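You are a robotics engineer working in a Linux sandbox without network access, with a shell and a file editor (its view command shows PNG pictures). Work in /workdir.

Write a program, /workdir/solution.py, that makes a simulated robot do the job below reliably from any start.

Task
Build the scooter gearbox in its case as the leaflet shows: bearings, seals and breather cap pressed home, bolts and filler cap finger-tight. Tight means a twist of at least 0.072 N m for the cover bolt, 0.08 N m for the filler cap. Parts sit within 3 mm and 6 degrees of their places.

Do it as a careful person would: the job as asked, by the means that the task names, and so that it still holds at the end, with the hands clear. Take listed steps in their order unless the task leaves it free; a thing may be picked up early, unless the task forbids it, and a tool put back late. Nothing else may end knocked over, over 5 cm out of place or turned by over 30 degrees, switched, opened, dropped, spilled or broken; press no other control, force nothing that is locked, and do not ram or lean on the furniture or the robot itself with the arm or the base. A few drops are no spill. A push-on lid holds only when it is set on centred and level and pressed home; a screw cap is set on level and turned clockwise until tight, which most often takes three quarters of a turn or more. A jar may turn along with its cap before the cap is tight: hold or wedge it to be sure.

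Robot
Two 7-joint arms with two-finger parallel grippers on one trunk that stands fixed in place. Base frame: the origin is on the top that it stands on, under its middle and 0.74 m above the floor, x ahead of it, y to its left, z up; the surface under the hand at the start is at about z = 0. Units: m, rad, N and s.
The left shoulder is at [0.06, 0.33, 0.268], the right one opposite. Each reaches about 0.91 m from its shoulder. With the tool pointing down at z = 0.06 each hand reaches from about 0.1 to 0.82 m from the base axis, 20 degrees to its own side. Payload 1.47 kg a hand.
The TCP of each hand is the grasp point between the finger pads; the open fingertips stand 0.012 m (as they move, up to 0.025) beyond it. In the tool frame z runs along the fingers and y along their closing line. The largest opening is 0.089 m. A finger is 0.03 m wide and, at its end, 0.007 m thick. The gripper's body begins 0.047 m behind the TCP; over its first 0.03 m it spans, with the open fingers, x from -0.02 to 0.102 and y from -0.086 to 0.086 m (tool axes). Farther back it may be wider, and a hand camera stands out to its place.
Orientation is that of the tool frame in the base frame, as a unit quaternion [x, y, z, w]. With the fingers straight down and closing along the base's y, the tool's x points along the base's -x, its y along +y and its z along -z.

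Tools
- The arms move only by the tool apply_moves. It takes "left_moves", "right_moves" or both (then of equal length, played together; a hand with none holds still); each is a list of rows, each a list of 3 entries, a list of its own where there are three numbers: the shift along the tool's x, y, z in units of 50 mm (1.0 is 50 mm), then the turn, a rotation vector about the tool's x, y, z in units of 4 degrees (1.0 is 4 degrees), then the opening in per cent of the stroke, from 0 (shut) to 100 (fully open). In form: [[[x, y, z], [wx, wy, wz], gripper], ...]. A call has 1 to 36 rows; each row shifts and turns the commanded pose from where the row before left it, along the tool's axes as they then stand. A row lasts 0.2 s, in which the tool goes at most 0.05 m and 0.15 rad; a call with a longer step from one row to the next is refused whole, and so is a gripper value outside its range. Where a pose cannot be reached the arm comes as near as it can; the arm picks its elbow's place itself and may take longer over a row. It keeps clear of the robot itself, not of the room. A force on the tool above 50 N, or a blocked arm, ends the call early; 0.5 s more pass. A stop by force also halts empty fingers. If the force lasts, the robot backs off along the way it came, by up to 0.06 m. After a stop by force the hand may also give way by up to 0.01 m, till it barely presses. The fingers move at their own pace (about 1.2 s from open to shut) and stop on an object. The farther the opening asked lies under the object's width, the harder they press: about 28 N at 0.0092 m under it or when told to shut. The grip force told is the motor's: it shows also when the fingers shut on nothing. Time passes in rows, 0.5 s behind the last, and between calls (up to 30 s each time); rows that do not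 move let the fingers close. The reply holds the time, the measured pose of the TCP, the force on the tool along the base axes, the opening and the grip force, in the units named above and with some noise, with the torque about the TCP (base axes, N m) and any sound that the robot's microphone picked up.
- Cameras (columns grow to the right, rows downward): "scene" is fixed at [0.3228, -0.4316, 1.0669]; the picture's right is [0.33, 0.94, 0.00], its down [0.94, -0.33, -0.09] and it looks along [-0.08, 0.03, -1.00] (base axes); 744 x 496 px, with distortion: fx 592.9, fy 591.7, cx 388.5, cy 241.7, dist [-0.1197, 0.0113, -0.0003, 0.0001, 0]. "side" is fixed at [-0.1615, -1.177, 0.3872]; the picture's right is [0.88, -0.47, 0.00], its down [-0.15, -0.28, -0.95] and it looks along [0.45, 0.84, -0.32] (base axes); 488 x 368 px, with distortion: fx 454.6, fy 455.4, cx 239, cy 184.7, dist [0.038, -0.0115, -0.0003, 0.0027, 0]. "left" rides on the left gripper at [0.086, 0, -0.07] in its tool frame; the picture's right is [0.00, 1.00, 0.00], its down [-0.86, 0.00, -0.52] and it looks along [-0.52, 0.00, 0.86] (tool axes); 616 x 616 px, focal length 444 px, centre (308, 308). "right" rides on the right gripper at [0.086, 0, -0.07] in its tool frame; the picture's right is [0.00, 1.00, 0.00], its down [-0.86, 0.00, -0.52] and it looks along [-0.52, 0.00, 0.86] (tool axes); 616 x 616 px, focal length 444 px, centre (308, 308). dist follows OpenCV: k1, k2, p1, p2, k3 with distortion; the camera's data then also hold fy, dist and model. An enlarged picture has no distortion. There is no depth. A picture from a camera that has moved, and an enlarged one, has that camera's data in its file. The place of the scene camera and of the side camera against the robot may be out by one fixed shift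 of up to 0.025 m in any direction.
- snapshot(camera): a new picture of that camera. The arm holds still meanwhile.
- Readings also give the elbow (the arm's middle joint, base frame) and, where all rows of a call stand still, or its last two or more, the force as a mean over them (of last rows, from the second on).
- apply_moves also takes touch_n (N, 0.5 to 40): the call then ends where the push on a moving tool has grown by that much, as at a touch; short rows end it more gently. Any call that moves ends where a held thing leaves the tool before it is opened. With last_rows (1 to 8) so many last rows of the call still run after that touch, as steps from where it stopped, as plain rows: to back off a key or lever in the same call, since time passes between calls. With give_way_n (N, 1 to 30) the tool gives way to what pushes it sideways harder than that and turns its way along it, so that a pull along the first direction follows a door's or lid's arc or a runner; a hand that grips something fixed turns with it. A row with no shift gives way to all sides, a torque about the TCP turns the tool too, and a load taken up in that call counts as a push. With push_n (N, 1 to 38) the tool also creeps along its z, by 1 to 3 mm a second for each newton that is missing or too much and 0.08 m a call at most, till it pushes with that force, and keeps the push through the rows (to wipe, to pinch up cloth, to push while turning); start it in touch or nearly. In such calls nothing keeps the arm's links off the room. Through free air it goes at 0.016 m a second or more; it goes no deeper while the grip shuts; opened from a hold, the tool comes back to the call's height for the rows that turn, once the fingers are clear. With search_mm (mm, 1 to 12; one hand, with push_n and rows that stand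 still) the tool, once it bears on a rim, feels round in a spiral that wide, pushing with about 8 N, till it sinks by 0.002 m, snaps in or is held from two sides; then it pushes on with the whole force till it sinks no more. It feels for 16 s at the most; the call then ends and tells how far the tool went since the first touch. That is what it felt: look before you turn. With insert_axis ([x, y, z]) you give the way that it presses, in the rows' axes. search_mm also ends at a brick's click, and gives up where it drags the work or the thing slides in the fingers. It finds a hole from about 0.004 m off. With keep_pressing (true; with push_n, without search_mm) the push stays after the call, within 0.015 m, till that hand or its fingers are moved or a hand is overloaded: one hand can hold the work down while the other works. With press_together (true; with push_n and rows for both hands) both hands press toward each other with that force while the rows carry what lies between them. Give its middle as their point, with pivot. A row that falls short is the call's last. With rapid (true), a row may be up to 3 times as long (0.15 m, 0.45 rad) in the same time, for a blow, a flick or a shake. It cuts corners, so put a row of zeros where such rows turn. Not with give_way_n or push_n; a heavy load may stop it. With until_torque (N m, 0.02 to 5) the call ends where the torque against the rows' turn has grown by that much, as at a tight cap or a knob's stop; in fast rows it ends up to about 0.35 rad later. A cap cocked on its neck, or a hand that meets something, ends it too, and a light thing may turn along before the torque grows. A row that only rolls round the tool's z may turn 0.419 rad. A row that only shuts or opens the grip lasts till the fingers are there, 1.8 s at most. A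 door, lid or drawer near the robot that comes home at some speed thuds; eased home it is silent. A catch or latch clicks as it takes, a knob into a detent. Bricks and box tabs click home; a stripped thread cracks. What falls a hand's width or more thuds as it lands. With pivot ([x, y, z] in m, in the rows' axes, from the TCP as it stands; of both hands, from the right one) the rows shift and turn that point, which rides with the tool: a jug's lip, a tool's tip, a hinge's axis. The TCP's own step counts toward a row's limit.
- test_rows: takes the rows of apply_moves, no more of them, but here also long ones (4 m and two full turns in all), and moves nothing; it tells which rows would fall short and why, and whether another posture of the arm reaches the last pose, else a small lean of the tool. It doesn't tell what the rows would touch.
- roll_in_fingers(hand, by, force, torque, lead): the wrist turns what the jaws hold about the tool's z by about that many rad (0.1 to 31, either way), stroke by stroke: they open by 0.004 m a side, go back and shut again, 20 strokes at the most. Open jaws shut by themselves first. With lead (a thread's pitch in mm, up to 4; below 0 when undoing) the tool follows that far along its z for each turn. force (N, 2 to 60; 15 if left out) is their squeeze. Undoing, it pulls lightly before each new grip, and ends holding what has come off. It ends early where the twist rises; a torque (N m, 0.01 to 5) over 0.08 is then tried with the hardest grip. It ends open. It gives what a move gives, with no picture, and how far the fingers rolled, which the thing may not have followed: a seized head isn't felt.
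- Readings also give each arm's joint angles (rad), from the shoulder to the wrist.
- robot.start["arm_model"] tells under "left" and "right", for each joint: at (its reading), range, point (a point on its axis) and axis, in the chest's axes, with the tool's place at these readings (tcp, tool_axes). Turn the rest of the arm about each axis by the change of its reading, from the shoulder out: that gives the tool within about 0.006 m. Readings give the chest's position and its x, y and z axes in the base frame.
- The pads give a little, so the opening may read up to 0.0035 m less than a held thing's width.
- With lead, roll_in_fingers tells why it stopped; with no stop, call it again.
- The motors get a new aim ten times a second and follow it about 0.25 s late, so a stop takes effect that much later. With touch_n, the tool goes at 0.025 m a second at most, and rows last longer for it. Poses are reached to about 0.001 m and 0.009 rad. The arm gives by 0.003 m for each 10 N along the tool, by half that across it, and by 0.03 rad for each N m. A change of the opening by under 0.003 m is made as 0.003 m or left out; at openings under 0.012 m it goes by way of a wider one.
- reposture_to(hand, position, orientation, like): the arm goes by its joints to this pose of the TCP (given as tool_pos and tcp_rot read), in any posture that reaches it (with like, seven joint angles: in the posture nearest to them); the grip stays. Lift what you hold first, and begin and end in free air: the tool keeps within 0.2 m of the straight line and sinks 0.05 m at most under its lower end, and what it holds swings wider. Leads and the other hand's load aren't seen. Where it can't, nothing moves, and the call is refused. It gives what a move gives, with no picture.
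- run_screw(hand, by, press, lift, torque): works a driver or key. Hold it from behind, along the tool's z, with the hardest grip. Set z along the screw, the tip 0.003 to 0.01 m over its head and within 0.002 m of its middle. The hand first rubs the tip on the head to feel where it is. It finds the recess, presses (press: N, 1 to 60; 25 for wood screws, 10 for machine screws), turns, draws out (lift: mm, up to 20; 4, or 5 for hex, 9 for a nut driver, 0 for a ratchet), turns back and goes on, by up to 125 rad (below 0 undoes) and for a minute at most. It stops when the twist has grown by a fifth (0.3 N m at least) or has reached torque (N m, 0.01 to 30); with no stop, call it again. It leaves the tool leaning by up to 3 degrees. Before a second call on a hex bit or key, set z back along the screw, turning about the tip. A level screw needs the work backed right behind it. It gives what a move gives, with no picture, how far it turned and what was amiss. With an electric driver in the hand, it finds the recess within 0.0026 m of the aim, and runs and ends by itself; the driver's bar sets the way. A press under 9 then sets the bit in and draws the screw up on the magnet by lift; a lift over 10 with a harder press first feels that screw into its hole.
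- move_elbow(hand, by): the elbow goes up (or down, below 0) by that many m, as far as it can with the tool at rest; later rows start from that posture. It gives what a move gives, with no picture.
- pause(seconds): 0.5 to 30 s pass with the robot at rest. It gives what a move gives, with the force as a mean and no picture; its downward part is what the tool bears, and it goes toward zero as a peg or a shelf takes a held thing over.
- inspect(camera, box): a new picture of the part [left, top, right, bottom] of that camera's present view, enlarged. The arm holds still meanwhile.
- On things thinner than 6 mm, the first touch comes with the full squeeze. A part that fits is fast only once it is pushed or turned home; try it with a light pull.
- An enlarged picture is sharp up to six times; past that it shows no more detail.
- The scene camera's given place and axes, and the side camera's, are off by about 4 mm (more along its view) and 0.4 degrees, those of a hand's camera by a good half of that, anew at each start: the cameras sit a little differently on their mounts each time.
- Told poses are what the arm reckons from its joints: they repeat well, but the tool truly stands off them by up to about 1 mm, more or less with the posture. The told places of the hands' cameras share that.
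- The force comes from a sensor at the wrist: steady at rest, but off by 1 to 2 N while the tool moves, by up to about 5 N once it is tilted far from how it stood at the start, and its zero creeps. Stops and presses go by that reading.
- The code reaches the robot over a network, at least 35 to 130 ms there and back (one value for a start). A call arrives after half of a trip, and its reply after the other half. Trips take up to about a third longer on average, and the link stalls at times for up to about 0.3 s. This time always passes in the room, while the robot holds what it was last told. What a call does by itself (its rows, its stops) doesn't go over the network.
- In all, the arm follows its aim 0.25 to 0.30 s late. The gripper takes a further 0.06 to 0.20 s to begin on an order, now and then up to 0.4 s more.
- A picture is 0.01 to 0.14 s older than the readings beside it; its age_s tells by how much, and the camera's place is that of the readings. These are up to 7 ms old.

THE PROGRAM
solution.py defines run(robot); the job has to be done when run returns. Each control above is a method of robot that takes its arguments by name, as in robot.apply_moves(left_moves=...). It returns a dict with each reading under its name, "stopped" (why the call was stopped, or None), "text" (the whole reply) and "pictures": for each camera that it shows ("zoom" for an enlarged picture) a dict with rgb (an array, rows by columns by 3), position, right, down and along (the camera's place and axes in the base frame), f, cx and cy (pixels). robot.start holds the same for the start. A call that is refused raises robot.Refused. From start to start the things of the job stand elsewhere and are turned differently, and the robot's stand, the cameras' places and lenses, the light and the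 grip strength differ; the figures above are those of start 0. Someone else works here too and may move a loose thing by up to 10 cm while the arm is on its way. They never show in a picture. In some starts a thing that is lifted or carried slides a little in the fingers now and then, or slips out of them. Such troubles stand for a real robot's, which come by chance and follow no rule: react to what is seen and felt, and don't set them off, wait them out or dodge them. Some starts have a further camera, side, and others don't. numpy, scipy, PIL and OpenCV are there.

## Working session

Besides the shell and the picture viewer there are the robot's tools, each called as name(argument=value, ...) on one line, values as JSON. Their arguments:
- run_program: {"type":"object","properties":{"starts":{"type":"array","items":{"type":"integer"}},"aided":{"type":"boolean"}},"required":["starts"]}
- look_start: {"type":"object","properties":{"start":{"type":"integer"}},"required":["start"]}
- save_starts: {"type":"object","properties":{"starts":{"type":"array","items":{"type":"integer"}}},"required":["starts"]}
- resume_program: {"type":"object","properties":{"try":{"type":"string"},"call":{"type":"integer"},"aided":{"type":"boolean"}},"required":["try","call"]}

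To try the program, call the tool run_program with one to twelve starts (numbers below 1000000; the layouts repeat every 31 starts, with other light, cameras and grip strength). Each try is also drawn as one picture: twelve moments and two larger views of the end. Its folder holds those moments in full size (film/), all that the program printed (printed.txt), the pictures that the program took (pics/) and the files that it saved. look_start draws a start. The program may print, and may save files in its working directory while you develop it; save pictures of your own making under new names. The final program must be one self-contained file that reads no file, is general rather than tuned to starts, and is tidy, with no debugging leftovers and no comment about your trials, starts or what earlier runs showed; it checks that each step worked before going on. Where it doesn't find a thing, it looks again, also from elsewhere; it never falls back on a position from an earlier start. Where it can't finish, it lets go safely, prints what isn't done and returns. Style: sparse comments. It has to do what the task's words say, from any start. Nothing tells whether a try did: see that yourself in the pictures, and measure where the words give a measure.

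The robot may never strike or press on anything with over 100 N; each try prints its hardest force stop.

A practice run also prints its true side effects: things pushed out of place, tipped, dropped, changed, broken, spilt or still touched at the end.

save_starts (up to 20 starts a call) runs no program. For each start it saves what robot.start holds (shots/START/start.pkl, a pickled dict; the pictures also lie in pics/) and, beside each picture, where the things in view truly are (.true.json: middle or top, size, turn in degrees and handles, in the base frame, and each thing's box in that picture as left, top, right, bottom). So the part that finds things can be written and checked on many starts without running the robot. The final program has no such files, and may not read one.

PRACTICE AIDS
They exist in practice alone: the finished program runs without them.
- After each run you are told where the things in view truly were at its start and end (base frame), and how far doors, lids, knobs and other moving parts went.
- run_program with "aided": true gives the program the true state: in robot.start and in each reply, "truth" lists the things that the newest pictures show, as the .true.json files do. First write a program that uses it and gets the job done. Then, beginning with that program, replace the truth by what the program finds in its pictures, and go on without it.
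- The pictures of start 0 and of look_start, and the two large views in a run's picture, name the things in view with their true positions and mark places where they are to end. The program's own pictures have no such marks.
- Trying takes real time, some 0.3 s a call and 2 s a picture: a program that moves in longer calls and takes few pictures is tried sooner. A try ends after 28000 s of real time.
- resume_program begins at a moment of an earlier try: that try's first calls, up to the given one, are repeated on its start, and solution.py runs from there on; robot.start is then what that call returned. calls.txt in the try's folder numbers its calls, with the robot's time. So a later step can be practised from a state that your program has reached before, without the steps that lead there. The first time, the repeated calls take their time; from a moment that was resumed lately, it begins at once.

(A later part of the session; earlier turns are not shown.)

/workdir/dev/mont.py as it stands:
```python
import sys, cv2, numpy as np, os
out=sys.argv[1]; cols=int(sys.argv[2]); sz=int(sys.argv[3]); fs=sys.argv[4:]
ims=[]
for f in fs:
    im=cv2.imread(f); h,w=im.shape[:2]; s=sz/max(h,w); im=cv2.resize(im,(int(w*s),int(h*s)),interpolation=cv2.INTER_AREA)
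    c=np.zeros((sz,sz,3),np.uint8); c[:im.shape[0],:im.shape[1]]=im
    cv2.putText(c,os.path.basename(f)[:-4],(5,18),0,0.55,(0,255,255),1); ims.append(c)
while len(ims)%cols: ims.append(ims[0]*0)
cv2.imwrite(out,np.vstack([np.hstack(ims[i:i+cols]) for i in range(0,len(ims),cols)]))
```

```bash
cd /workdir; cat runs/005_start0/printed.txt | cut -c1-330
```

```text
start 0.0 [0.0677, -0.7308, 0.3444] [0.001, 1.0, 0.001, 0.0] [0.0, 0.0, 0.0] [0.0, 0.0, 0.0] 0.0888 0.1 None None [-1.513, -0.262, -0.033, 1.979, -0.009, 1.426, 1.6]
go 1.8 [0.08, -0.5501, 0.1499] [0.001, 1.0, 0.0, 0.0] [-0.3, 0.1, 0.4] [-0.02, -0.05, -0.01] 0.0888 0.0 None [2.443, -5.76] [-1.475, -0.88, -0.005, 2.957, -0.005, 1.063, 1.667]
pause 3.4 [0.0801, -0.55, 0.1498] [0.001, 1.0, 0.001, 0.0] [0.0, -0.2, 0.0] [0.03, -0.02, -0.01] 0.0888 0.1 None None [-1.475, -0.876, -0.005, 2.957, -0.003, 1.063, 1.667]
zero 4.2 [0.0801, -0.55, 0.1498] [0.001, 1.0, 0.001, 0.0] [-0.2, -0.2, 0.2] [0.03, -0.04, -0.01] 0.0888 0.0 None [2.443, -5.76] [-1.475, -0.876, -0.005, 2.957, -0.003, 1.063, 1.667]
zero3 5.5 [0.0801, -0.55, 0.1498] [0.001, 1.0, 0.001, 0.0] [0.0, 0.0, 0.3] [0.0, -0.01, -0.01] 0.0888 0.0 None [2.443, -5.76] [-1.475, -0.876, -0.005, 2.957, -0.003, 1.063, 1.667]
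down45 6.3 [0.0797, -0.5497, 0.1052] [0.001, 1.0, 0.003, 0.0] [0.1, 0.0, 0.0] [0.01, 0.02, -0.01] 0.0888 0.0 None [1.92, -5.585] [-1.475, -0.764, -0.007, 3.042, -0.005, 0.867, 1.667]
up45 7.1 [0.0801, -0.5499, 0.1499] [0.001, 1.0, -0.001, 0.001] [-0.3, -0.1, 0.0] [0.0, -0.06, -0.01] 0.0888 0.1 None [2.443, -5.76] [-1.492, -0.883, 0.01, 2.96, 0.012, 1.063, 1.653]
down45 8.0 [0.0801, -0.5499, 0.1055] [0.001, 1.0, 0.002, 0.0] [0.0, -0.2, 0.5] [0.01, 0.01, 0.0] 0.0888 0.1 None [1.92, -5.585] [-1.491, -0.766, 0.012, 3.042, 0.012, 0.869, 1.655]
up45 8.8 [0.0796, -0.5496, 0.1498] [0.001, 1.0, -0.001, 0.0] [-0.1, -0.3, 0.1] [0.04, -0.02, -0.01] 0.0888 0.1 None [2.443, -5.76] [-1.492, -0.885, 0.009, 2.96, 0.009, 1.065, 1.655]
down45 9.6 [0.0803, -0.5494, 0.1045] [0.002, 1.0, 0.003, 0.0] [-0.2, 0.3, -0.3] [-0.04, -0.04, -0.02] 0.0888 0.0 None [1.92, -5.585] [-1.489, -0.764, 0.012, 3.044, 0.012, 0.867, 1.656]
up45 10.4 [0.0794, -0.55, 0.1503] [0.001, 1.0, -0.001, 0.0] [0.3, -0.4, 0.0] [0.04, 0.03, -0.01] 0.0888 0.0 None [2.443, -5.76] [-1.491, -0.881, 0.007, 2.958, 0.007, 1.063, 1.655]
x0.2 11.2 [0.0793, -0.5497, 0.1499] [0.001, 1.0, 0.001, 0.0] [0.1, -0.2, 0.0] [0.03, 0.01, -0.02] 0.0888 0.0 None [2.443, -5.76] [-1.491, -0.878, 0.007, 2.957, 0.007, 1.065, 1.655]
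x0.2 12.1 [0.0793, -0.5497, 0.1499] [0.001, 1.0, 0.001, 0.0] [0.1, -0.1, 0.0] [0.03, 0.01, -0.02] 0.0888 0.0 None [2.443, -5.76] [-1.491, -0.878, 0.007, 2.957, 0.007, 1.065, 1.655]
x0.2 12.9 [0.0793, -0.5497, 0.1499] [0.001, 1.0, 0.001, 0.0] [-0.2, -0.1, -0.1] [0.02, -0.03, -0.02] 0.0888 0.1 None [2.443, -5.76] [-1.491, -0.878, 0.007, 2.957, 0.007, 1.065, 1.655]
x0.2 13.7 [0.0793, -0.5497, 0.1499] [0.001, 1.0, 0.001, 0.0] [0.3, -0.1, 0.0] [0.02, 0.03, -0.02] 0.0888 0.0 None [2.443, -5.76] [-1.491, -0.878, 0.007, 2.957, 0.007, 1.065, 1.655]
go 16.7 [0.02, -0.5699, 0.1498] [0.708, -0.706, -0.001, 0.0] [0.1, -0.2, 0.0] [0.03, 0.02, -0.01] 0.0888 0.2 None [4.189, -4.014] [-1.258, -0.834, -0.487, 2.882, -0.41, 1.07, 0.173]
g 19.4 [0.0201, -0.5712, 0.04] [0.707, -0.707, 0.002, 0.001] [-0.1, -0.1, 0.2] [0.01, -0.02, 0.0] 0.0888 0.1 None [3.491, -3.665] [-1.237, -0.405, -0.661, 3.021, -0.522, 0.501, 0.176]
touch 26.2 [0.0196, -0.5716, 0.0121] [0.707, -0.707, 0.001, 0.001] [0.1, -0.2, 0.8] [0.03, 0.01, -0.01] 0.0888 0.2 stopped in row 31 (right hand): the force on the tool changed by as much as was asked; the commanded pose now lies on the row's line, as far along as the tool got [3.491, -3.665] [-1.176, -0.22, -0.717, 3.025, -0.48
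t: 26.2
left_tool_pos: [0.3179, -0.0403, 0.3666]
left_tcp_rot: [0.0, 1.0, 0.0, 0.0]
left_force: [0.2, -0.1, 0.0]
left_torque: [0.01, 0.03, 0.0]
left_opening: 0.0888
left_grip_force: 0.1
left_joint angles: [0.717, -0.087, 0.232, 1.738, 0.021, 1.489, -2.196]
left_elbow: [0.0709, 0.304, 0.5639]
right_tool_pos: [0.0196, -0.5716, 0.0121]
right_tcp_rot: [0.707, -0.707, 0.001, 0.001]
right_force: [0.1, -0.2, 0.8]
right_torque: [0.03, 0.01, -0.01]
right_opening: 0.0888
right_grip_force: 0.2
right_joint angles: [-1.176, -0.22, -0.717, 3.025, -0.48, 0.314, 0.148]
right_elbow: [0.0181, -0.3199, 0.5631]
right joints allow a turn about the tool's z of: [3.491, -3.665]
chest position: [-0.0, -0.0001, 0.2678]
chest axes: [[1.0, 0.0, 0.0], [0.0, 1.0, 0.0], [0.0, 0.0, 1.0]]
stopped in row 31 (right hand): the force on the tool changed by as much as was asked; the commanded pose now lies on the row's line, as far along as the tool got
pause 27.6 [0.0196, -0.5715, 0.0121] [0.707, -0.707, 0.001, 0.001] [-0.3, -0.5, 0.6] [0.08, 0.01, 0.0] 0.0888 0.0 None None [-1.176, -0.22, -0.717, 3.025, -0.48, 0.312, 0.147]
1mm 28.4 [0.0201, -0.5719, 0.012] [0.707, -0.707, 0.001, 0.001] [-0.4, -0.6, 2.1] [0.04, 0.07, 0.01] 0.0888 0.7 None [3.316, -3.665] [-1.173, -0.218, -0.716, 3.025, -0.478, 0.312, 0.15]
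1mm 29.2 [0.0201, -0.5719, 0.012] [0.707, -0.707, 0.001, 0.001] [0.0, 0.7, 6.7] [0.11, 0.11, -0.03] 0.0891 0.3 None [3.316, -3.665] [-1.175, -0.218, -0.717, 3.025, -0.478, 0.312, 0.15]
g 32.1 [0.0202, -0.5697, 0.0376] [-0.706, 0.708, 0.0, 0.0] [-0.2, -0.3, 0.1] [0.04, -0.03, -0.02] 0.0708 0.1 None [3.491, -3.665] [-1.236, -0.396, -0.663, 3.025, -0.527, 0.492, 0.185]
touch 38.1 [0.0202, -0.5694, 0.0182] [-0.706, 0.708, 0.0, 0.0] [-0.1, -0.3, 0.9] [0.05, -0.02, -0.02] 0.0708 0.6 stopped in row 27 (right hand): the force on the tool changed by as much as was asked; the commanded pose now lies on the row's line, as far along as the tool got [3.491, -3.665] [-1.199, -0.269, -0.702, 3.028, -0.506
pause 39.3 [0.0202, -0.5694, 0.0182] [-0.706, 0.708, 0.0, 0.0] [0.0, -0.1, 0.7] [-0.04, 0.0, -0.03] 0.0708 0.2 None None [-1.199, -0.269, -0.702, 3.028, -0.506, 0.363, 0.169]
1mm 40.1 [0.0202, -0.5694, 0.0182] [-0.706, 0.708, 0.0, 0.0] [-0.2, 0.7, 3.4] [0.09, 0.0, -0.02] 0.0711 0.6 None [3.491, -3.665] [-1.197, -0.269, -0.702, 3.028, -0.504, 0.363, 0.168]
1mm 40.9 [0.0202, -0.5694, 0.018] [-0.706, 0.708, 0.001, 0.001] [0.1, 2.1, 6.6] [0.08, 0.0, -0.03] 0.0717 1.8 None [3.491, -3.665] [-1.196, -0.267, -0.702, 3.028, -0.504, 0.363, 0.168]
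g 43.8 [0.0199, -0.5702, 0.0383] [0.707, -0.707, 0.002, 0.001] [0.1, 0.0, 0.0] [0.0, 0.01, -0.01] 0.0528 0.0 None [3.491, -3.665] [-1.239, -0.4, -0.667, 3.025, -0.529, 0.49, 0.182]
touch 49.5 [0.0199, -0.5701, 0.0225] [-0.707, 0.708, -0.002, -0.002] [0.2, -0.6, 0.6] [0.06, 0.01, -0.01] 0.0528 0.1 stopped in row 25 (right hand): the force on the tool changed by as much as was asked; the commanded pose now lies on the row's line, as far along as the tool got [3.491, -3.665] [-1.21, -0.297, -0.695, 3.03, -0.5
pause 50.6 [0.02, -0.5701, 0.0225] [-0.707, 0.708, -0.002, -0.001] [0.0, -0.1, 0.8] [0.01, -0.02, -0.02] 0.0528 0.1 None None [-1.211, -0.297, -0.695, 3.03, -0.517, 0.384, 0.171]
1mm 51.5 [0.02, -0.5702, 0.0224] [-0.707, 0.708, -0.002, -0.002] [0.4, 0.9, 3.5] [0.07, 0.04, -0.04] 0.0528 0.1 None [3.491, -3.665] [-1.21, -0.295, -0.695, 3.028, -0.517, 0.384, 0.173]
1mm 52.3 [0.0199, -0.5702, 0.0223] [-0.707, 0.708, -0.001, -0.001] [0.3, 1.7, 6.6] [0.2, 0.01, -0.03] 0.0531 0.4 None [3.491, -3.665] [-1.206, -0.293, -0.696, 3.026, -0.511, 0.386, 0.171]
g 55.2 [0.0202, -0.5695, 0.0382] [0.71, -0.705, 0.0, 0.0] [0.3, -0.2, 0.0] [0.03, 0.04, -0.02] 0.0396 0.1 None [3.491, -3.665] [-1.234, -0.398, -0.668, 3.023, -0.527, 0.497, 0.175]
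touch 60.6 [0.02, -0.5697, 0.0237] [0.71, -0.705, 0.0, 0.0] [-0.1, -0.2, 0.9] [0.0, -0.03, -0.01] 0.0396 0.1 stopped in row 24 (right hand): the force on the tool changed by as much as was asked; the commanded pose now lies on the row's line, as far along as the tool got [3.491, -3.665] [-1.208, -0.305, -0.695, 3.025, -0.515, 0.
pause 61.8 [0.02, -0.5696, 0.0237] [0.71, -0.705, 0.0, 0.0] [-0.1, -0.3, 0.5] [0.02, -0.01, -0.01] 0.0399 0.1 None None [-1.208, -0.307, -0.695, 3.026, -0.515, 0.403, 0.166]
1mm 62.6 [0.0201, -0.5697, 0.0237] [0.71, -0.705, -0.001, -0.001] [0.0, 1.0, 3.5] [0.06, -0.02, -0.02] 0.0399 0.4 None [3.491, -3.665] [-1.208, -0.305, -0.693, 3.025, -0.515, 0.403, 0.166]
1mm 63.4 [0.02, -0.5697, 0.0236] [0.71, -0.705, -0.001, -0.001] [0.0, 2.7, 7.2] [0.07, -0.02, -0.03] 0.0399 0.7 None [3.491, -3.665] [-1.206, -0.305, -0.695, 3.025, -0.513, 0.403, 0.166]
g 66.3 [0.0199, -0.5696, 0.038] [-0.706, 0.708, -0.001, -0.003] [0.0, -0.2, -0.1] [0.03, 0.0, -0.01] 0.0267 0.0 None [3.491, -3.665] [-1.243, -0.4, -0.661, 3.028, -0.536, 0.49, 0.19]
touch 71.7 [0.0198, -0.5701, 0.025] [-0.706, 0.708, -0.001, -0.003] [-0.1, -0.3, 0.5] [0.06, -0.04, -0.01] 0.0267 0.1 stopped in row 24 (right hand): the force on the tool changed by as much as was asked; the commanded pose now lies on the row's line, as far along as the tool got [3.491, -3.665] [-1.22, -0.314, -0.686, 3.03, -0.
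pause 72.9 [0.0198, -0.5701, 0.0251] [-0.706, 0.708, -0.001, -0.003] [-0.1, -0.3, 0.3] [0.03, -0.02, -0.01] 0.0267 0.0 None None [-1.22, -0.314, -0.684, 3.03, -0.527, 0.401, 0.183]
1mm 73.7 [0.0198, -0.5701, 0.025] [-0.706, 0.708, -0.001, -0.003] [-0.2, 0.5, 3.1] [0.11, -0.06, 0.0] 0.0267 0.1 None [3.491, -3.665] [-1.218, -0.314, -0.688, 3.03, -0.524, 0.403, 0.18]
1mm 74.5 [0.0197, -0.5702, 0.0249] [-0.706, 0.708, -0.001, -0.002] [0.0, 2.0, 6.7] [0.18, -0.05, 0.02] 0.0267 0.4 None [3.491, -3.665] [-1.215, -0.312, -0.688, 3.028, -0.52, 0.405, 0.178]
g 77.4 [0.0199, -0.57, 0.0382] [-0.707, 0.708, 0.0, 0.0] [-0.3, -0.2, 0.0] [0.03, -0.04, -0.02] 0.0129 0.1 None [3.491, -3.665] [-1.234, -0.396, -0.665, 3.021, -0.525, 0.496, 0.183]
touch 82.7 [0.0203, -0.5704, 0.0248] [-0.707, 0.708, 0.0, 0.0] [0.2, -0.4, 0.9] [0.03, -0.04, -0.01] 0.0129 0.0 stopped in row 24 (right hand): the force on the tool changed by as much as was asked; the commanded pose now lies on the row's line, as far along as the tool got [3.491, -3.665] [-1.21, -0.311, -0.689, 3.025, -0.513, 
pause 83.9 [0.0203, -0.5703, 0.0248] [-0.707, 0.708, 0.0, 0.0] [-0.1, -0.7, 0.3] [0.09, -0.02, -0.01] 0.0129 0.1 None None [-1.21, -0.311, -0.689, 3.025, -0.515, 0.408, 0.176]
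1mm 84.8 [0.0203, -0.5703, 0.0248] [-0.707, 0.708, 0.001, 0.001] [0.3, 0.6, 3.6] [0.12, 0.01, 0.0] 0.0129 0.0 None [3.491, -3.665] [-1.208, -0.311, -0.689, 3.023, -0.513, 0.41, 0.176]
1mm 85.6 [0.0203, -0.5703, 0.0248] [-0.707, 0.708, 0.001, 0.001] [-0.1, 2.4, 7.2] [0.13, -0.06, -0.01] 0.0129 0.0 None [3.491, -3.665] [-1.208, -0.311, -0.689, 3.023, -0.511, 0.41, 0.176]
g 88.7 [0.0196, -0.5691, 0.0378] [-0.707, 0.707, -0.003, -0.002] [-0.2, -0.3, -0.1] [0.03, -0.04, -0.01] 0.0 23.0 None [3.491, -3.665] [-1.243, -0.401, -0.667, 3.028, -0.534, 0.489, 0.182]
touch 94.0 [0.0202, -0.5695, 0.0241] [0.707, -0.707, 0.002, 0.002] [0.0, 0.3, 0.6] [-0.01, 0.01, 0.0] 0.0 22.8 stopped in row 24 (right hand): the force on the tool changed by as much as was asked; the commanded pose now lies on the row's line, as far along as the tool got [3.491, -3.665] [-1.216, -0.311, -0.691, 3.03, -0.522, 0
pause 95.2 [0.0202, -0.5695, 0.0241] [0.707, -0.707, 0.003, 0.002] [0.2, 0.0, 0.4] [0.01, 0.01, 0.0] 0.0 22.6 None None [-1.216, -0.312, -0.691, 3.032, -0.522, 0.396, 0.175]
1mm 96.1 [0.0202, -0.5695, 0.0241] [-0.707, 0.707, -0.003, -0.001] [0.3, 1.1, 3.6] [0.08, 0.03, 0.0] 0.0 22.4 None [3.491, -3.665] [-1.215, -0.311, -0.691, 3.03, -0.52, 0.398, 0.175]
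1mm 96.9 [0.0202, -0.5696, 0.024] [-0.706, 0.708, -0.002, -0.001] [0.1, 2.1, 7.1] [0.18, -0.03, 0.01] 0.0 22.6 None [3.491, -3.665] [-1.213, -0.309, -0.693, 3.028, -0.518, 0.4, 0.173]
```

```bash
cd /workdir/runs/005_start0; ls pics | grep png | tr '\n' ' '; python3 ../../dev/mont.py ../../pics/a.jpg 4 460 $(ls pics/0[1-9]*_right.png) pics/066_side.png
```

```text
000_left.png 000_right.png 000_scene.png 000_side.png 026_right.png 035_right.png 044_right.png 053_right.png 062_right.png 071_right.png 080_right.png 082_side.png [ WARN:0@0.093] global loadsave.cpp:275 findDecoder imread_('pics/066_side.png'): can't open/read file: check file path/integrity
Traceback (most recent call last):
  File "/workdir/runs/005_start0/../../dev/mont.py", line 5, in <module>
    im=cv2.imread(f); h,w=im.shape[:2]; s=sz/max(h,w); im=cv2.resize(im,(int(w*s),int(h*s)),interpolation=cv2.INTER_AREA)
                          ^^^^^^^^
AttributeError: 'NoneType' object has no attribute 'shape'
```

View /workdir/pics/a.jpg

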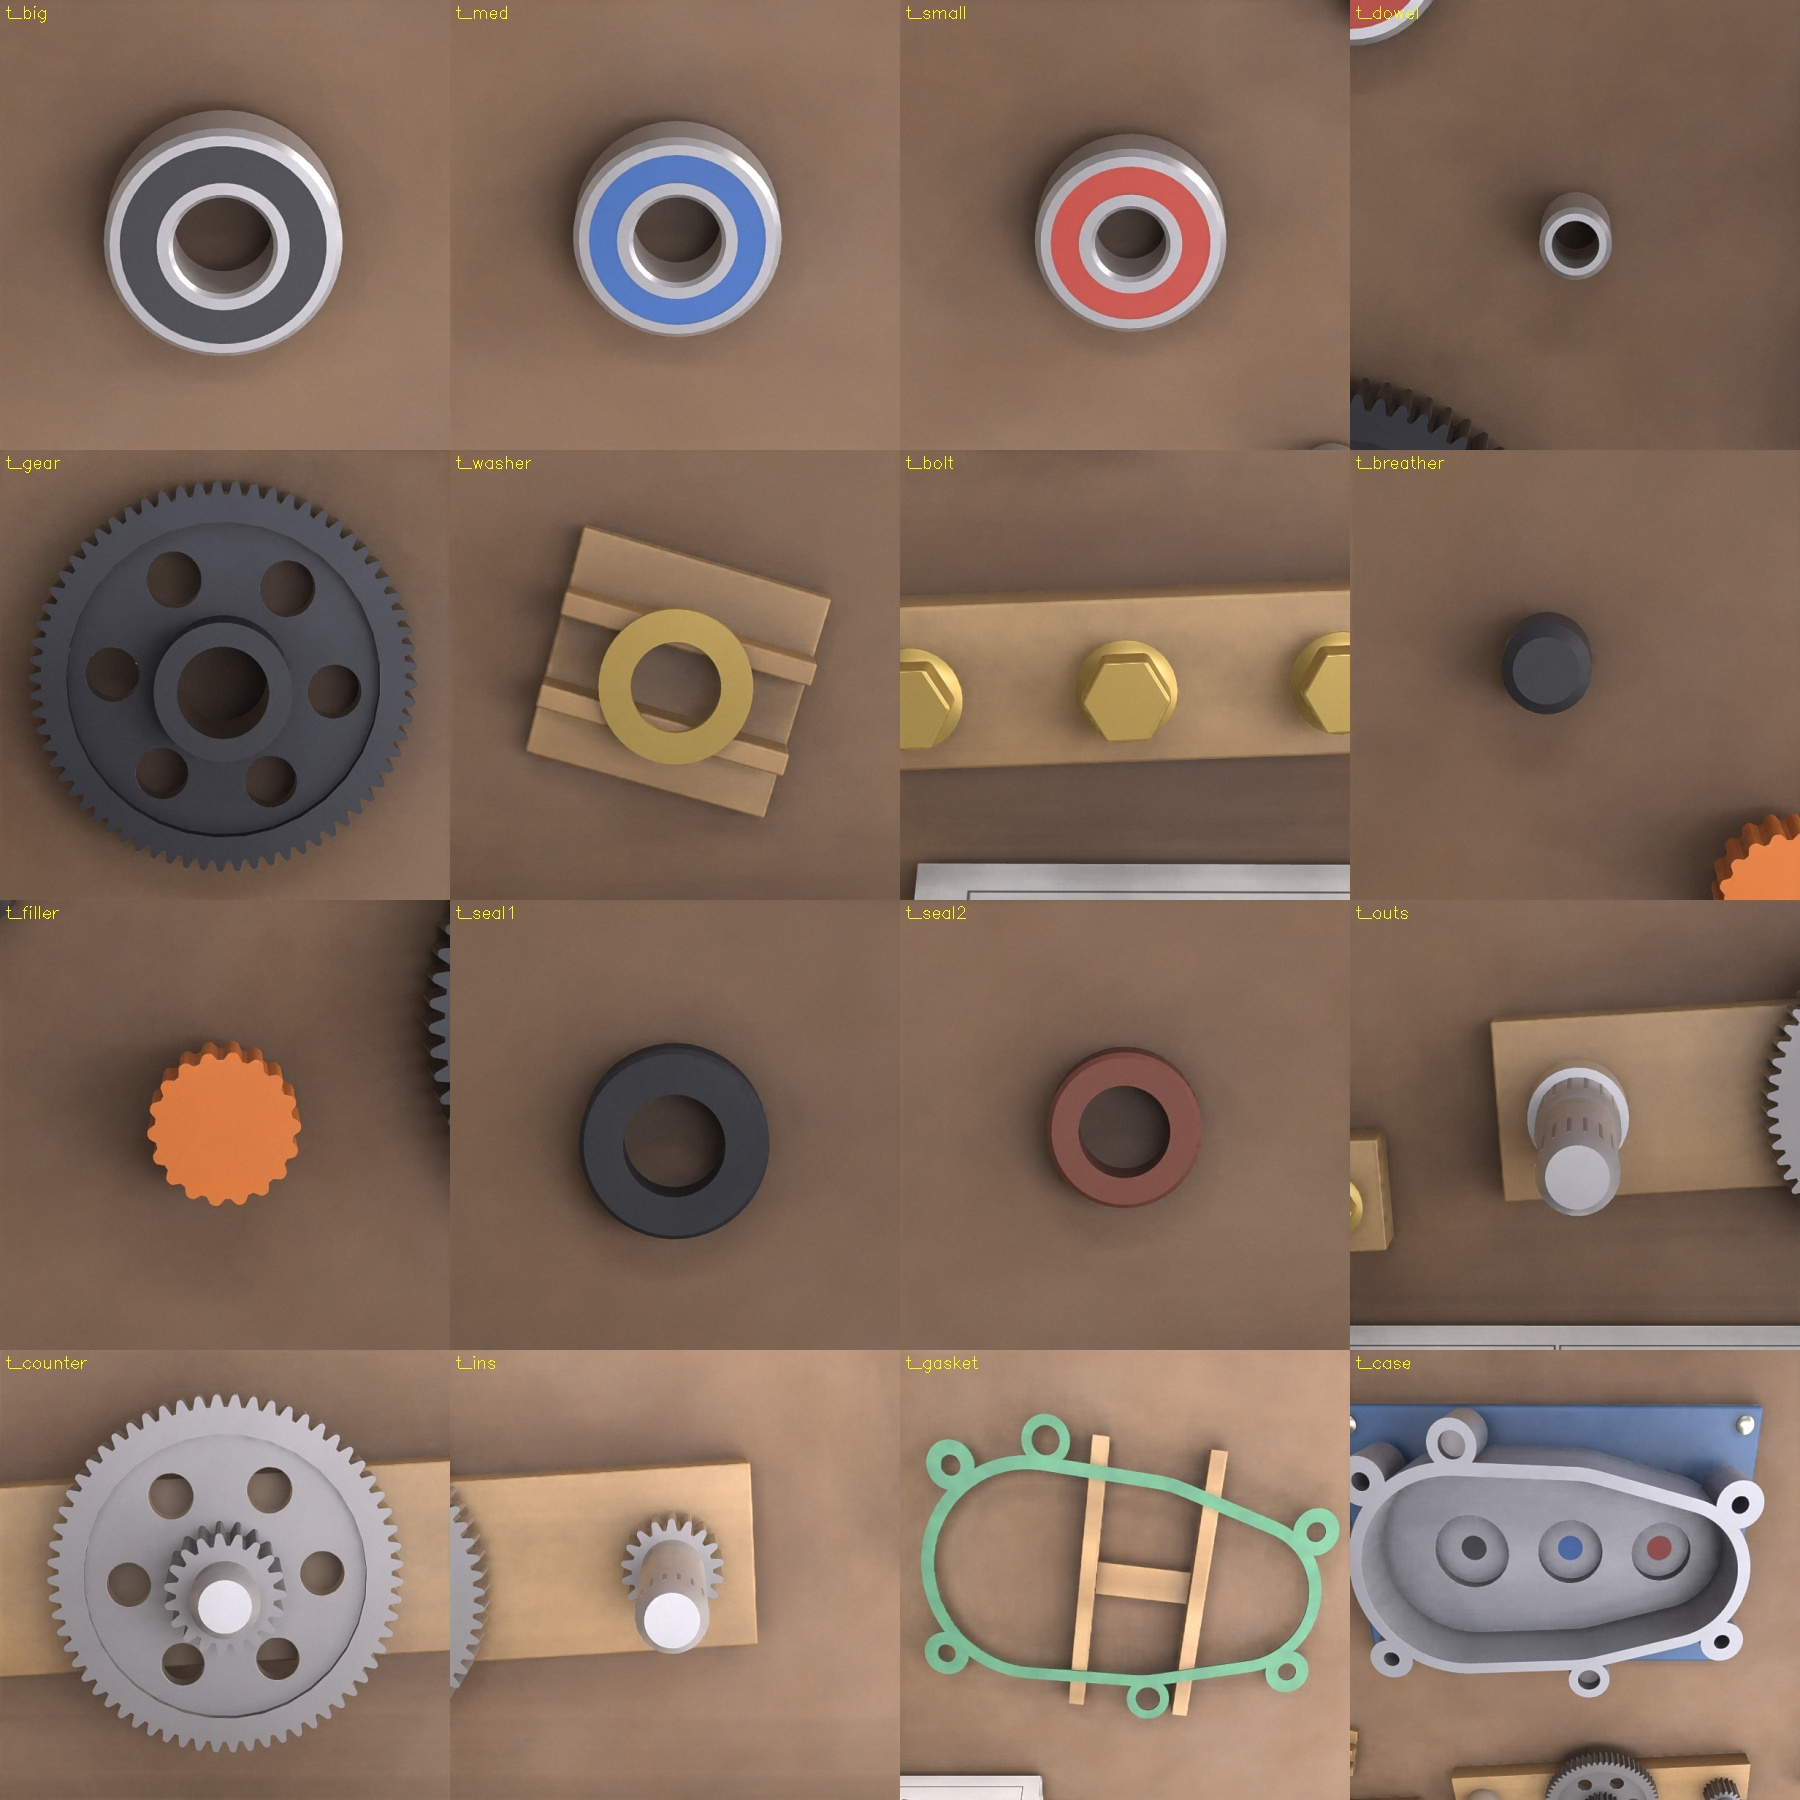

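```bash
cd /workdir/runs/005_start0; python3 ../../dev/mont.py ../../pics/a.jpg 4 400 $(ls pics/0[1-9]*_right.png) pics/082_side.png
```

```text
(no output)
```

View /workdir/pics/a.jpg

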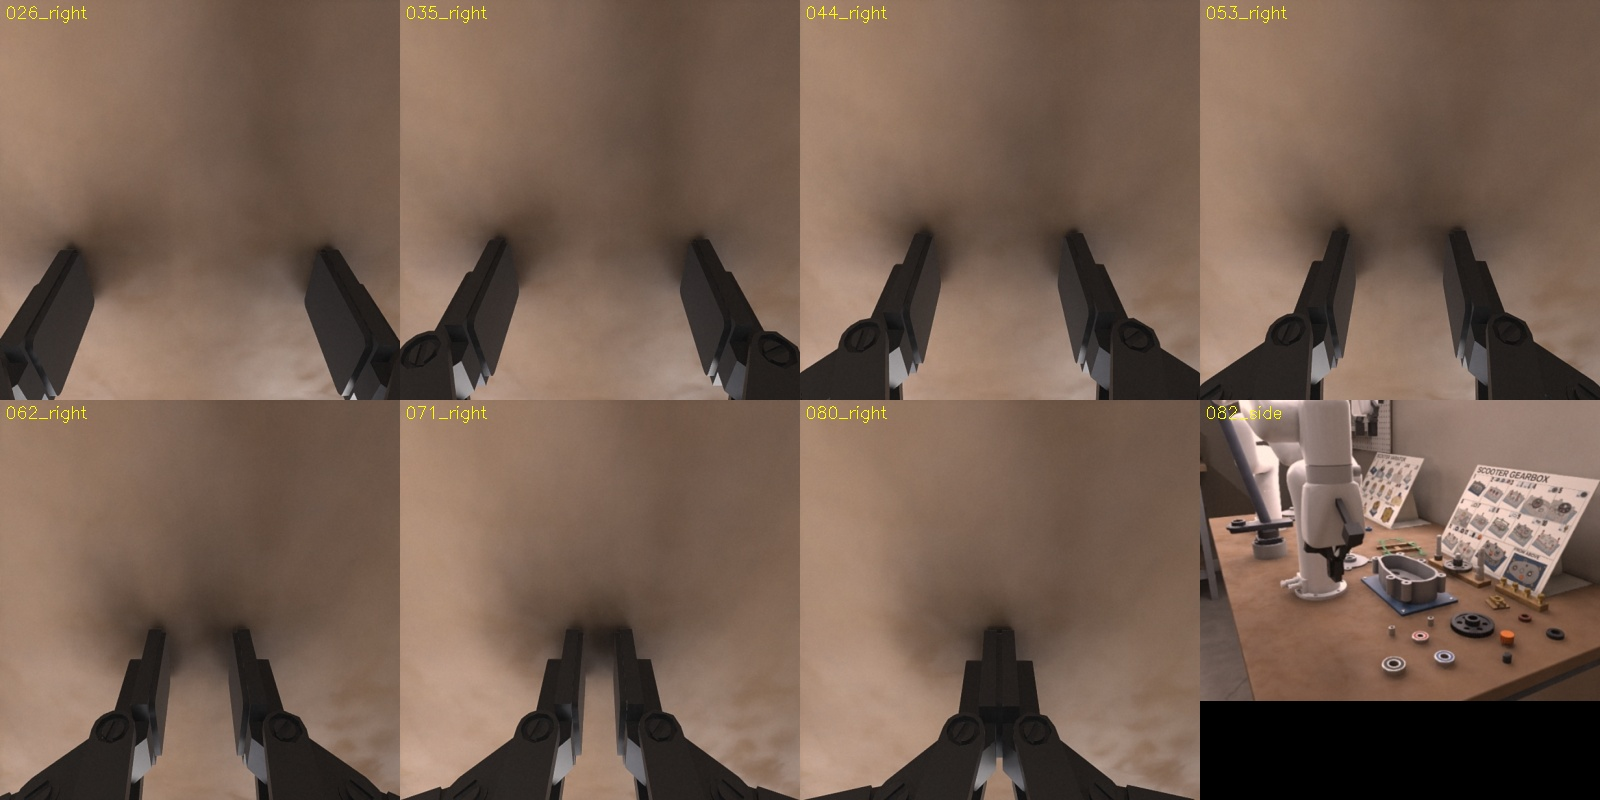

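```bash
cd /workdir; cat > dev/rect.py <<'EOF'
import pickle, numpy as np, cv2
def project(c,P):
    d=P-np.array(c['position']); z=d@np.array(c['along']); x=d@np.array(c['right'])/z; y=d@np.array(c['down'])/z
    if 'dist' in c:
        k1,k2,p1,p2,k3=c['dist']; r2=x*x+y*y; g=1+k1*r2+k2*r2*r2+k3*r2**3
        x,y=x*g+2*p1*x*y+p2*(r2+2*x*x), y*g+p1*(r2+2*y*y)+2*p2*x*y
    return c['cx']+c['f']*x, c['cy']+c.get('fy',c['f'])*y
def top(c,z=0.01,res=0.002):
    xs=np.arange(0.62,-0.06,-res); ys=np.arange(0.1,-0.86,-res)
    X,Y=np.meshgrid(xs,ys,indexing='ij'); P=np.stack([X,Y,X*0+z],-1)
    u,v=project(c,P)
    return cv2.remap(c['rgb'][:,:,::-1].copy(),u.astype('f4'),v.astype('f4'),cv2.INTER_LINEAR)
if __name__=='__main__':
  for g in range(2):
    ims=[]
    for s in range(g*16,min(31,g*16+16)):
        st=pickle.load(open(f'shots/{s}/start.pkl','rb'))
        im=top(st['pictures']['scene']); cv2.putText(im,str(s),(5,25),0,0.8,(0,0,255),2); ims.append(im)
        print(s,st['right_tool_pos'],st['right_tcp_rot'],st['left_tool_pos'],st['chest position'],list(st['pictures']))
    while len(ims)<16: ims.append(ims[0]*0)
    cv2.imwrite(f'pics/m{g}.jpg',np.vstack([np.hstack(ims[i*4:i*4+4]) for i in range(4)]))
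EOF
python3 dev/rect.py
```

```text
0 [0.0677, -0.7308, 0.3444] [0.001, 1.0, 0.001, 0.0] [0.3179, -0.0403, 0.3666] [-0.0, -0.0001, 0.2678] ['scene', 'right', 'left', 'side']
1 [0.0677, -0.7306, 0.2972] [0.001, 1.0, -0.001, 0.0] [0.3869, -0.0601, 0.2809] [0.0001, -0.0, 0.2681] ['scene', 'right', 'left', 'side']
2 [0.0683, -0.7305, 0.2805] [0.0, 1.0, 0.0, 0.0] [0.386, -0.0658, 0.3111] [-0.0001, 0.0002, 0.2678] ['scene', 'right', 'left', 'side']
3 [0.0685, -0.7305, 0.2861] [0.0, 1.0, 0.0, 0.0] [0.3176, -0.0423, 0.3718] [0.0001, -0.0, 0.268] ['scene', 'right', 'left', 'side']
4 [0.0687, -0.7304, 0.349] [0.0, 1.0, -0.001, 0.0] [0.3176, -0.0395, 0.3676] [0.0001, -0.0001, 0.2678] ['scene', 'right', 'left', 'side']
5 [0.0693, -0.7308, 0.263] [-0.001, 1.0, 0.0, 0.0] [0.4624, -0.0197, 0.3307] [-0.0001, -0.0001, 0.268] ['scene', 'right', 'left', 'side']
6 [0.069, -0.7308, 0.3358] [-0.001, 1.0, -0.001, -0.001] [0.3194, -0.0287, 0.372] [-0.0001, 0.0002, 0.268] ['scene', 'right', 'left', 'side']
7 [0.0687, -0.7302, 0.2919] [0.0, 1.0, 0.0, 0.0] [0.4621, -0.027, 0.2872] [0.0001, -0.0001, 0.2679] ['scene', 'right', 'left', 'side']
8 [0.0678, -0.7305, 0.3388] [0.001, 1.0, 0.0, 0.0] [0.4624, -0.02, 0.3524] [-0.0001, -0.0, 0.2679] ['scene', 'right', 'left', 'side']
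9 [0.0682, -0.7302, 0.3548] [0.0, 1.0, 0.0, 0.001] [0.4629, -0.0003, 0.3714] [-0.0001, 0.0, 0.268] ['scene', 'right', 'left', 'side']
10 [0.0688, -0.7305, 0.3716] [-0.001, 1.0, 0.0, 0.0] [0.3892, -0.0426, 0.3314] [0.0001, -0.0001, 0.2679] ['scene', 'right', 'left', 'side']
11 [0.0692, -0.7303, 0.2673] [0.0, 1.0, 0.001, 0.0] [0.4622, -0.026, 0.2641] [0.0001, 0.0, 0.2679] ['scene', 'right', 'left', 'side']
12 [0.0688, -0.7312, 0.3713] [0.002, 1.0, 0.001, 0.001] [0.463, -0.0059, 0.3558] [0.0001, 0.0, 0.268] ['scene', 'right', 'left', 'side']
13 [0.0683, -0.7305, 0.3039] [0.0, 1.0, 0.0, 0.0] [0.3177, -0.0391, 0.3724] [0.0001, 0.0001, 0.268] ['scene', 'right', 'left', 'side']
14 [0.0683, -0.7304, 0.3111] [0.0, 1.0, 0.0, 0.0] [0.3866, -0.0628, 0.3167] [0.0001, 0.0, 0.268] ['scene', 'right', 'left', 'side']
15 [0.069, -0.7308, 0.3718] [-0.001, 1.0, 0.0, 0.0] [0.4628, -0.005, 0.2741] [0.0001, -0.0001, 0.268] ['scene', 'right', 'left', 'side']
16 [0.0684, -0.73, 0.2957] [0.0, 1.0, 0.001, 0.0] [0.384, -0.0771, 0.3497] [-0.0002, -0.0001, 0.2679] ['scene', 'right', 'left', 'side']
17 [0.0686, -0.7301, 0.3726] [-0.002, 1.0, -0.001, 0.0] [0.4623, -0.0158, 0.35] [-0.0, -0.0001, 0.268] ['scene', 'right', 'left', 'side']
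18 [0.0685, -0.7304, 0.3588] [0.0, 1.0, 0.0, 0.0] [0.4619, -0.0273, 0.2793] [-0.0001, -0.0, 0.268] ['scene', 'right', 'left', 'side']
19 [0.0681, -0.7305, 0.3456] [0.0, 1.0, 0.0, 0.0] [0.3836, -0.0777, 0.3211] [-0.0002, 0.0001, 0.2679] ['scene', 'right', 'left', 'side']
20 [0.0694, -0.731, 0.3718] [-0.002, 1.0, 0.0, -0.001] [0.462, -0.0275, 0.277] [-0.0, 0.0001, 0.2679] ['scene', 'right', 'left', 'side']
21 [0.0682, -0.7306, 0.3234] [0.0, 1.0, 0.0, 0.0] [0.4621, -0.0303, 0.3221] [0.0, 0.0, 0.268] ['scene', 'right', 'left', 'side']
22 [0.0683, -0.7302, 0.3001] [0.0, 1.0, 0.0, 0.0] [0.4624, -0.0211, 0.3102] [0.0001, -0.0002, 0.2679] ['scene', 'right', 'left', 'side']
23 [0.0675, -0.7308, 0.2954] [-0.003, 1.0, 0.0, -0.003] [0.3862, -0.0627, 0.3115] [-0.0001, 0.0001, 0.2681] ['scene', 'right', 'left', 'side']
24 [0.0682, -0.7302, 0.3362] [0.0, 1.0, 0.001, -0.001] [0.4556, -0.0785, 0.272] [0.0002, -0.0, 0.268] ['scene', 'right', 'left', 'side']
25 [0.0682, -0.7304, 0.3463] [0.0, 1.0, 0.0, 0.0] [0.5058, -0.01, 0.3076] [-0.0001, 0.0001, 0.268] ['scene', 'right', 'left', 'side']
26 [0.0684, -0.7303, 0.2747] [0.0, 1.0, 0.001, 0.0] [0.3887, -0.0466, 0.334] [-0.0, 0.0002, 0.268] ['scene', 'right', 'left', 'side']
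27 [0.0688, -0.7303, 0.3186] [0.0, 1.0, 0.0, 0.0] [0.455, -0.0837, 0.269] [-0.0, 0.0001, 0.2681] ['scene', 'right', 'left', 'side']
28 [0.0686, -0.7305, 0.3342] [0.0, 1.0, 0.0, 0.0] [0.4629, -0.0096, 0.3382] [-0.0, 0.0, 0.268] ['scene', 'right', 'left', 'side']
29 [0.0687, -0.7306, 0.3084] [0.0, 1.0, 0.0, 0.0] [0.3893, -0.0474, 0.3101] [0.0001, -0.0001, 0.2681] ['scene', 'right', 'left', 'side']
30 [0.0688, -0.7303, 0.2977] [0.0, 1.0, 0.0, 0.001] [0.3859, -0.0677, 0.3014] [-0.0, -0.0001, 0.2681] ['scene', 'right', 'left', 'side']
```

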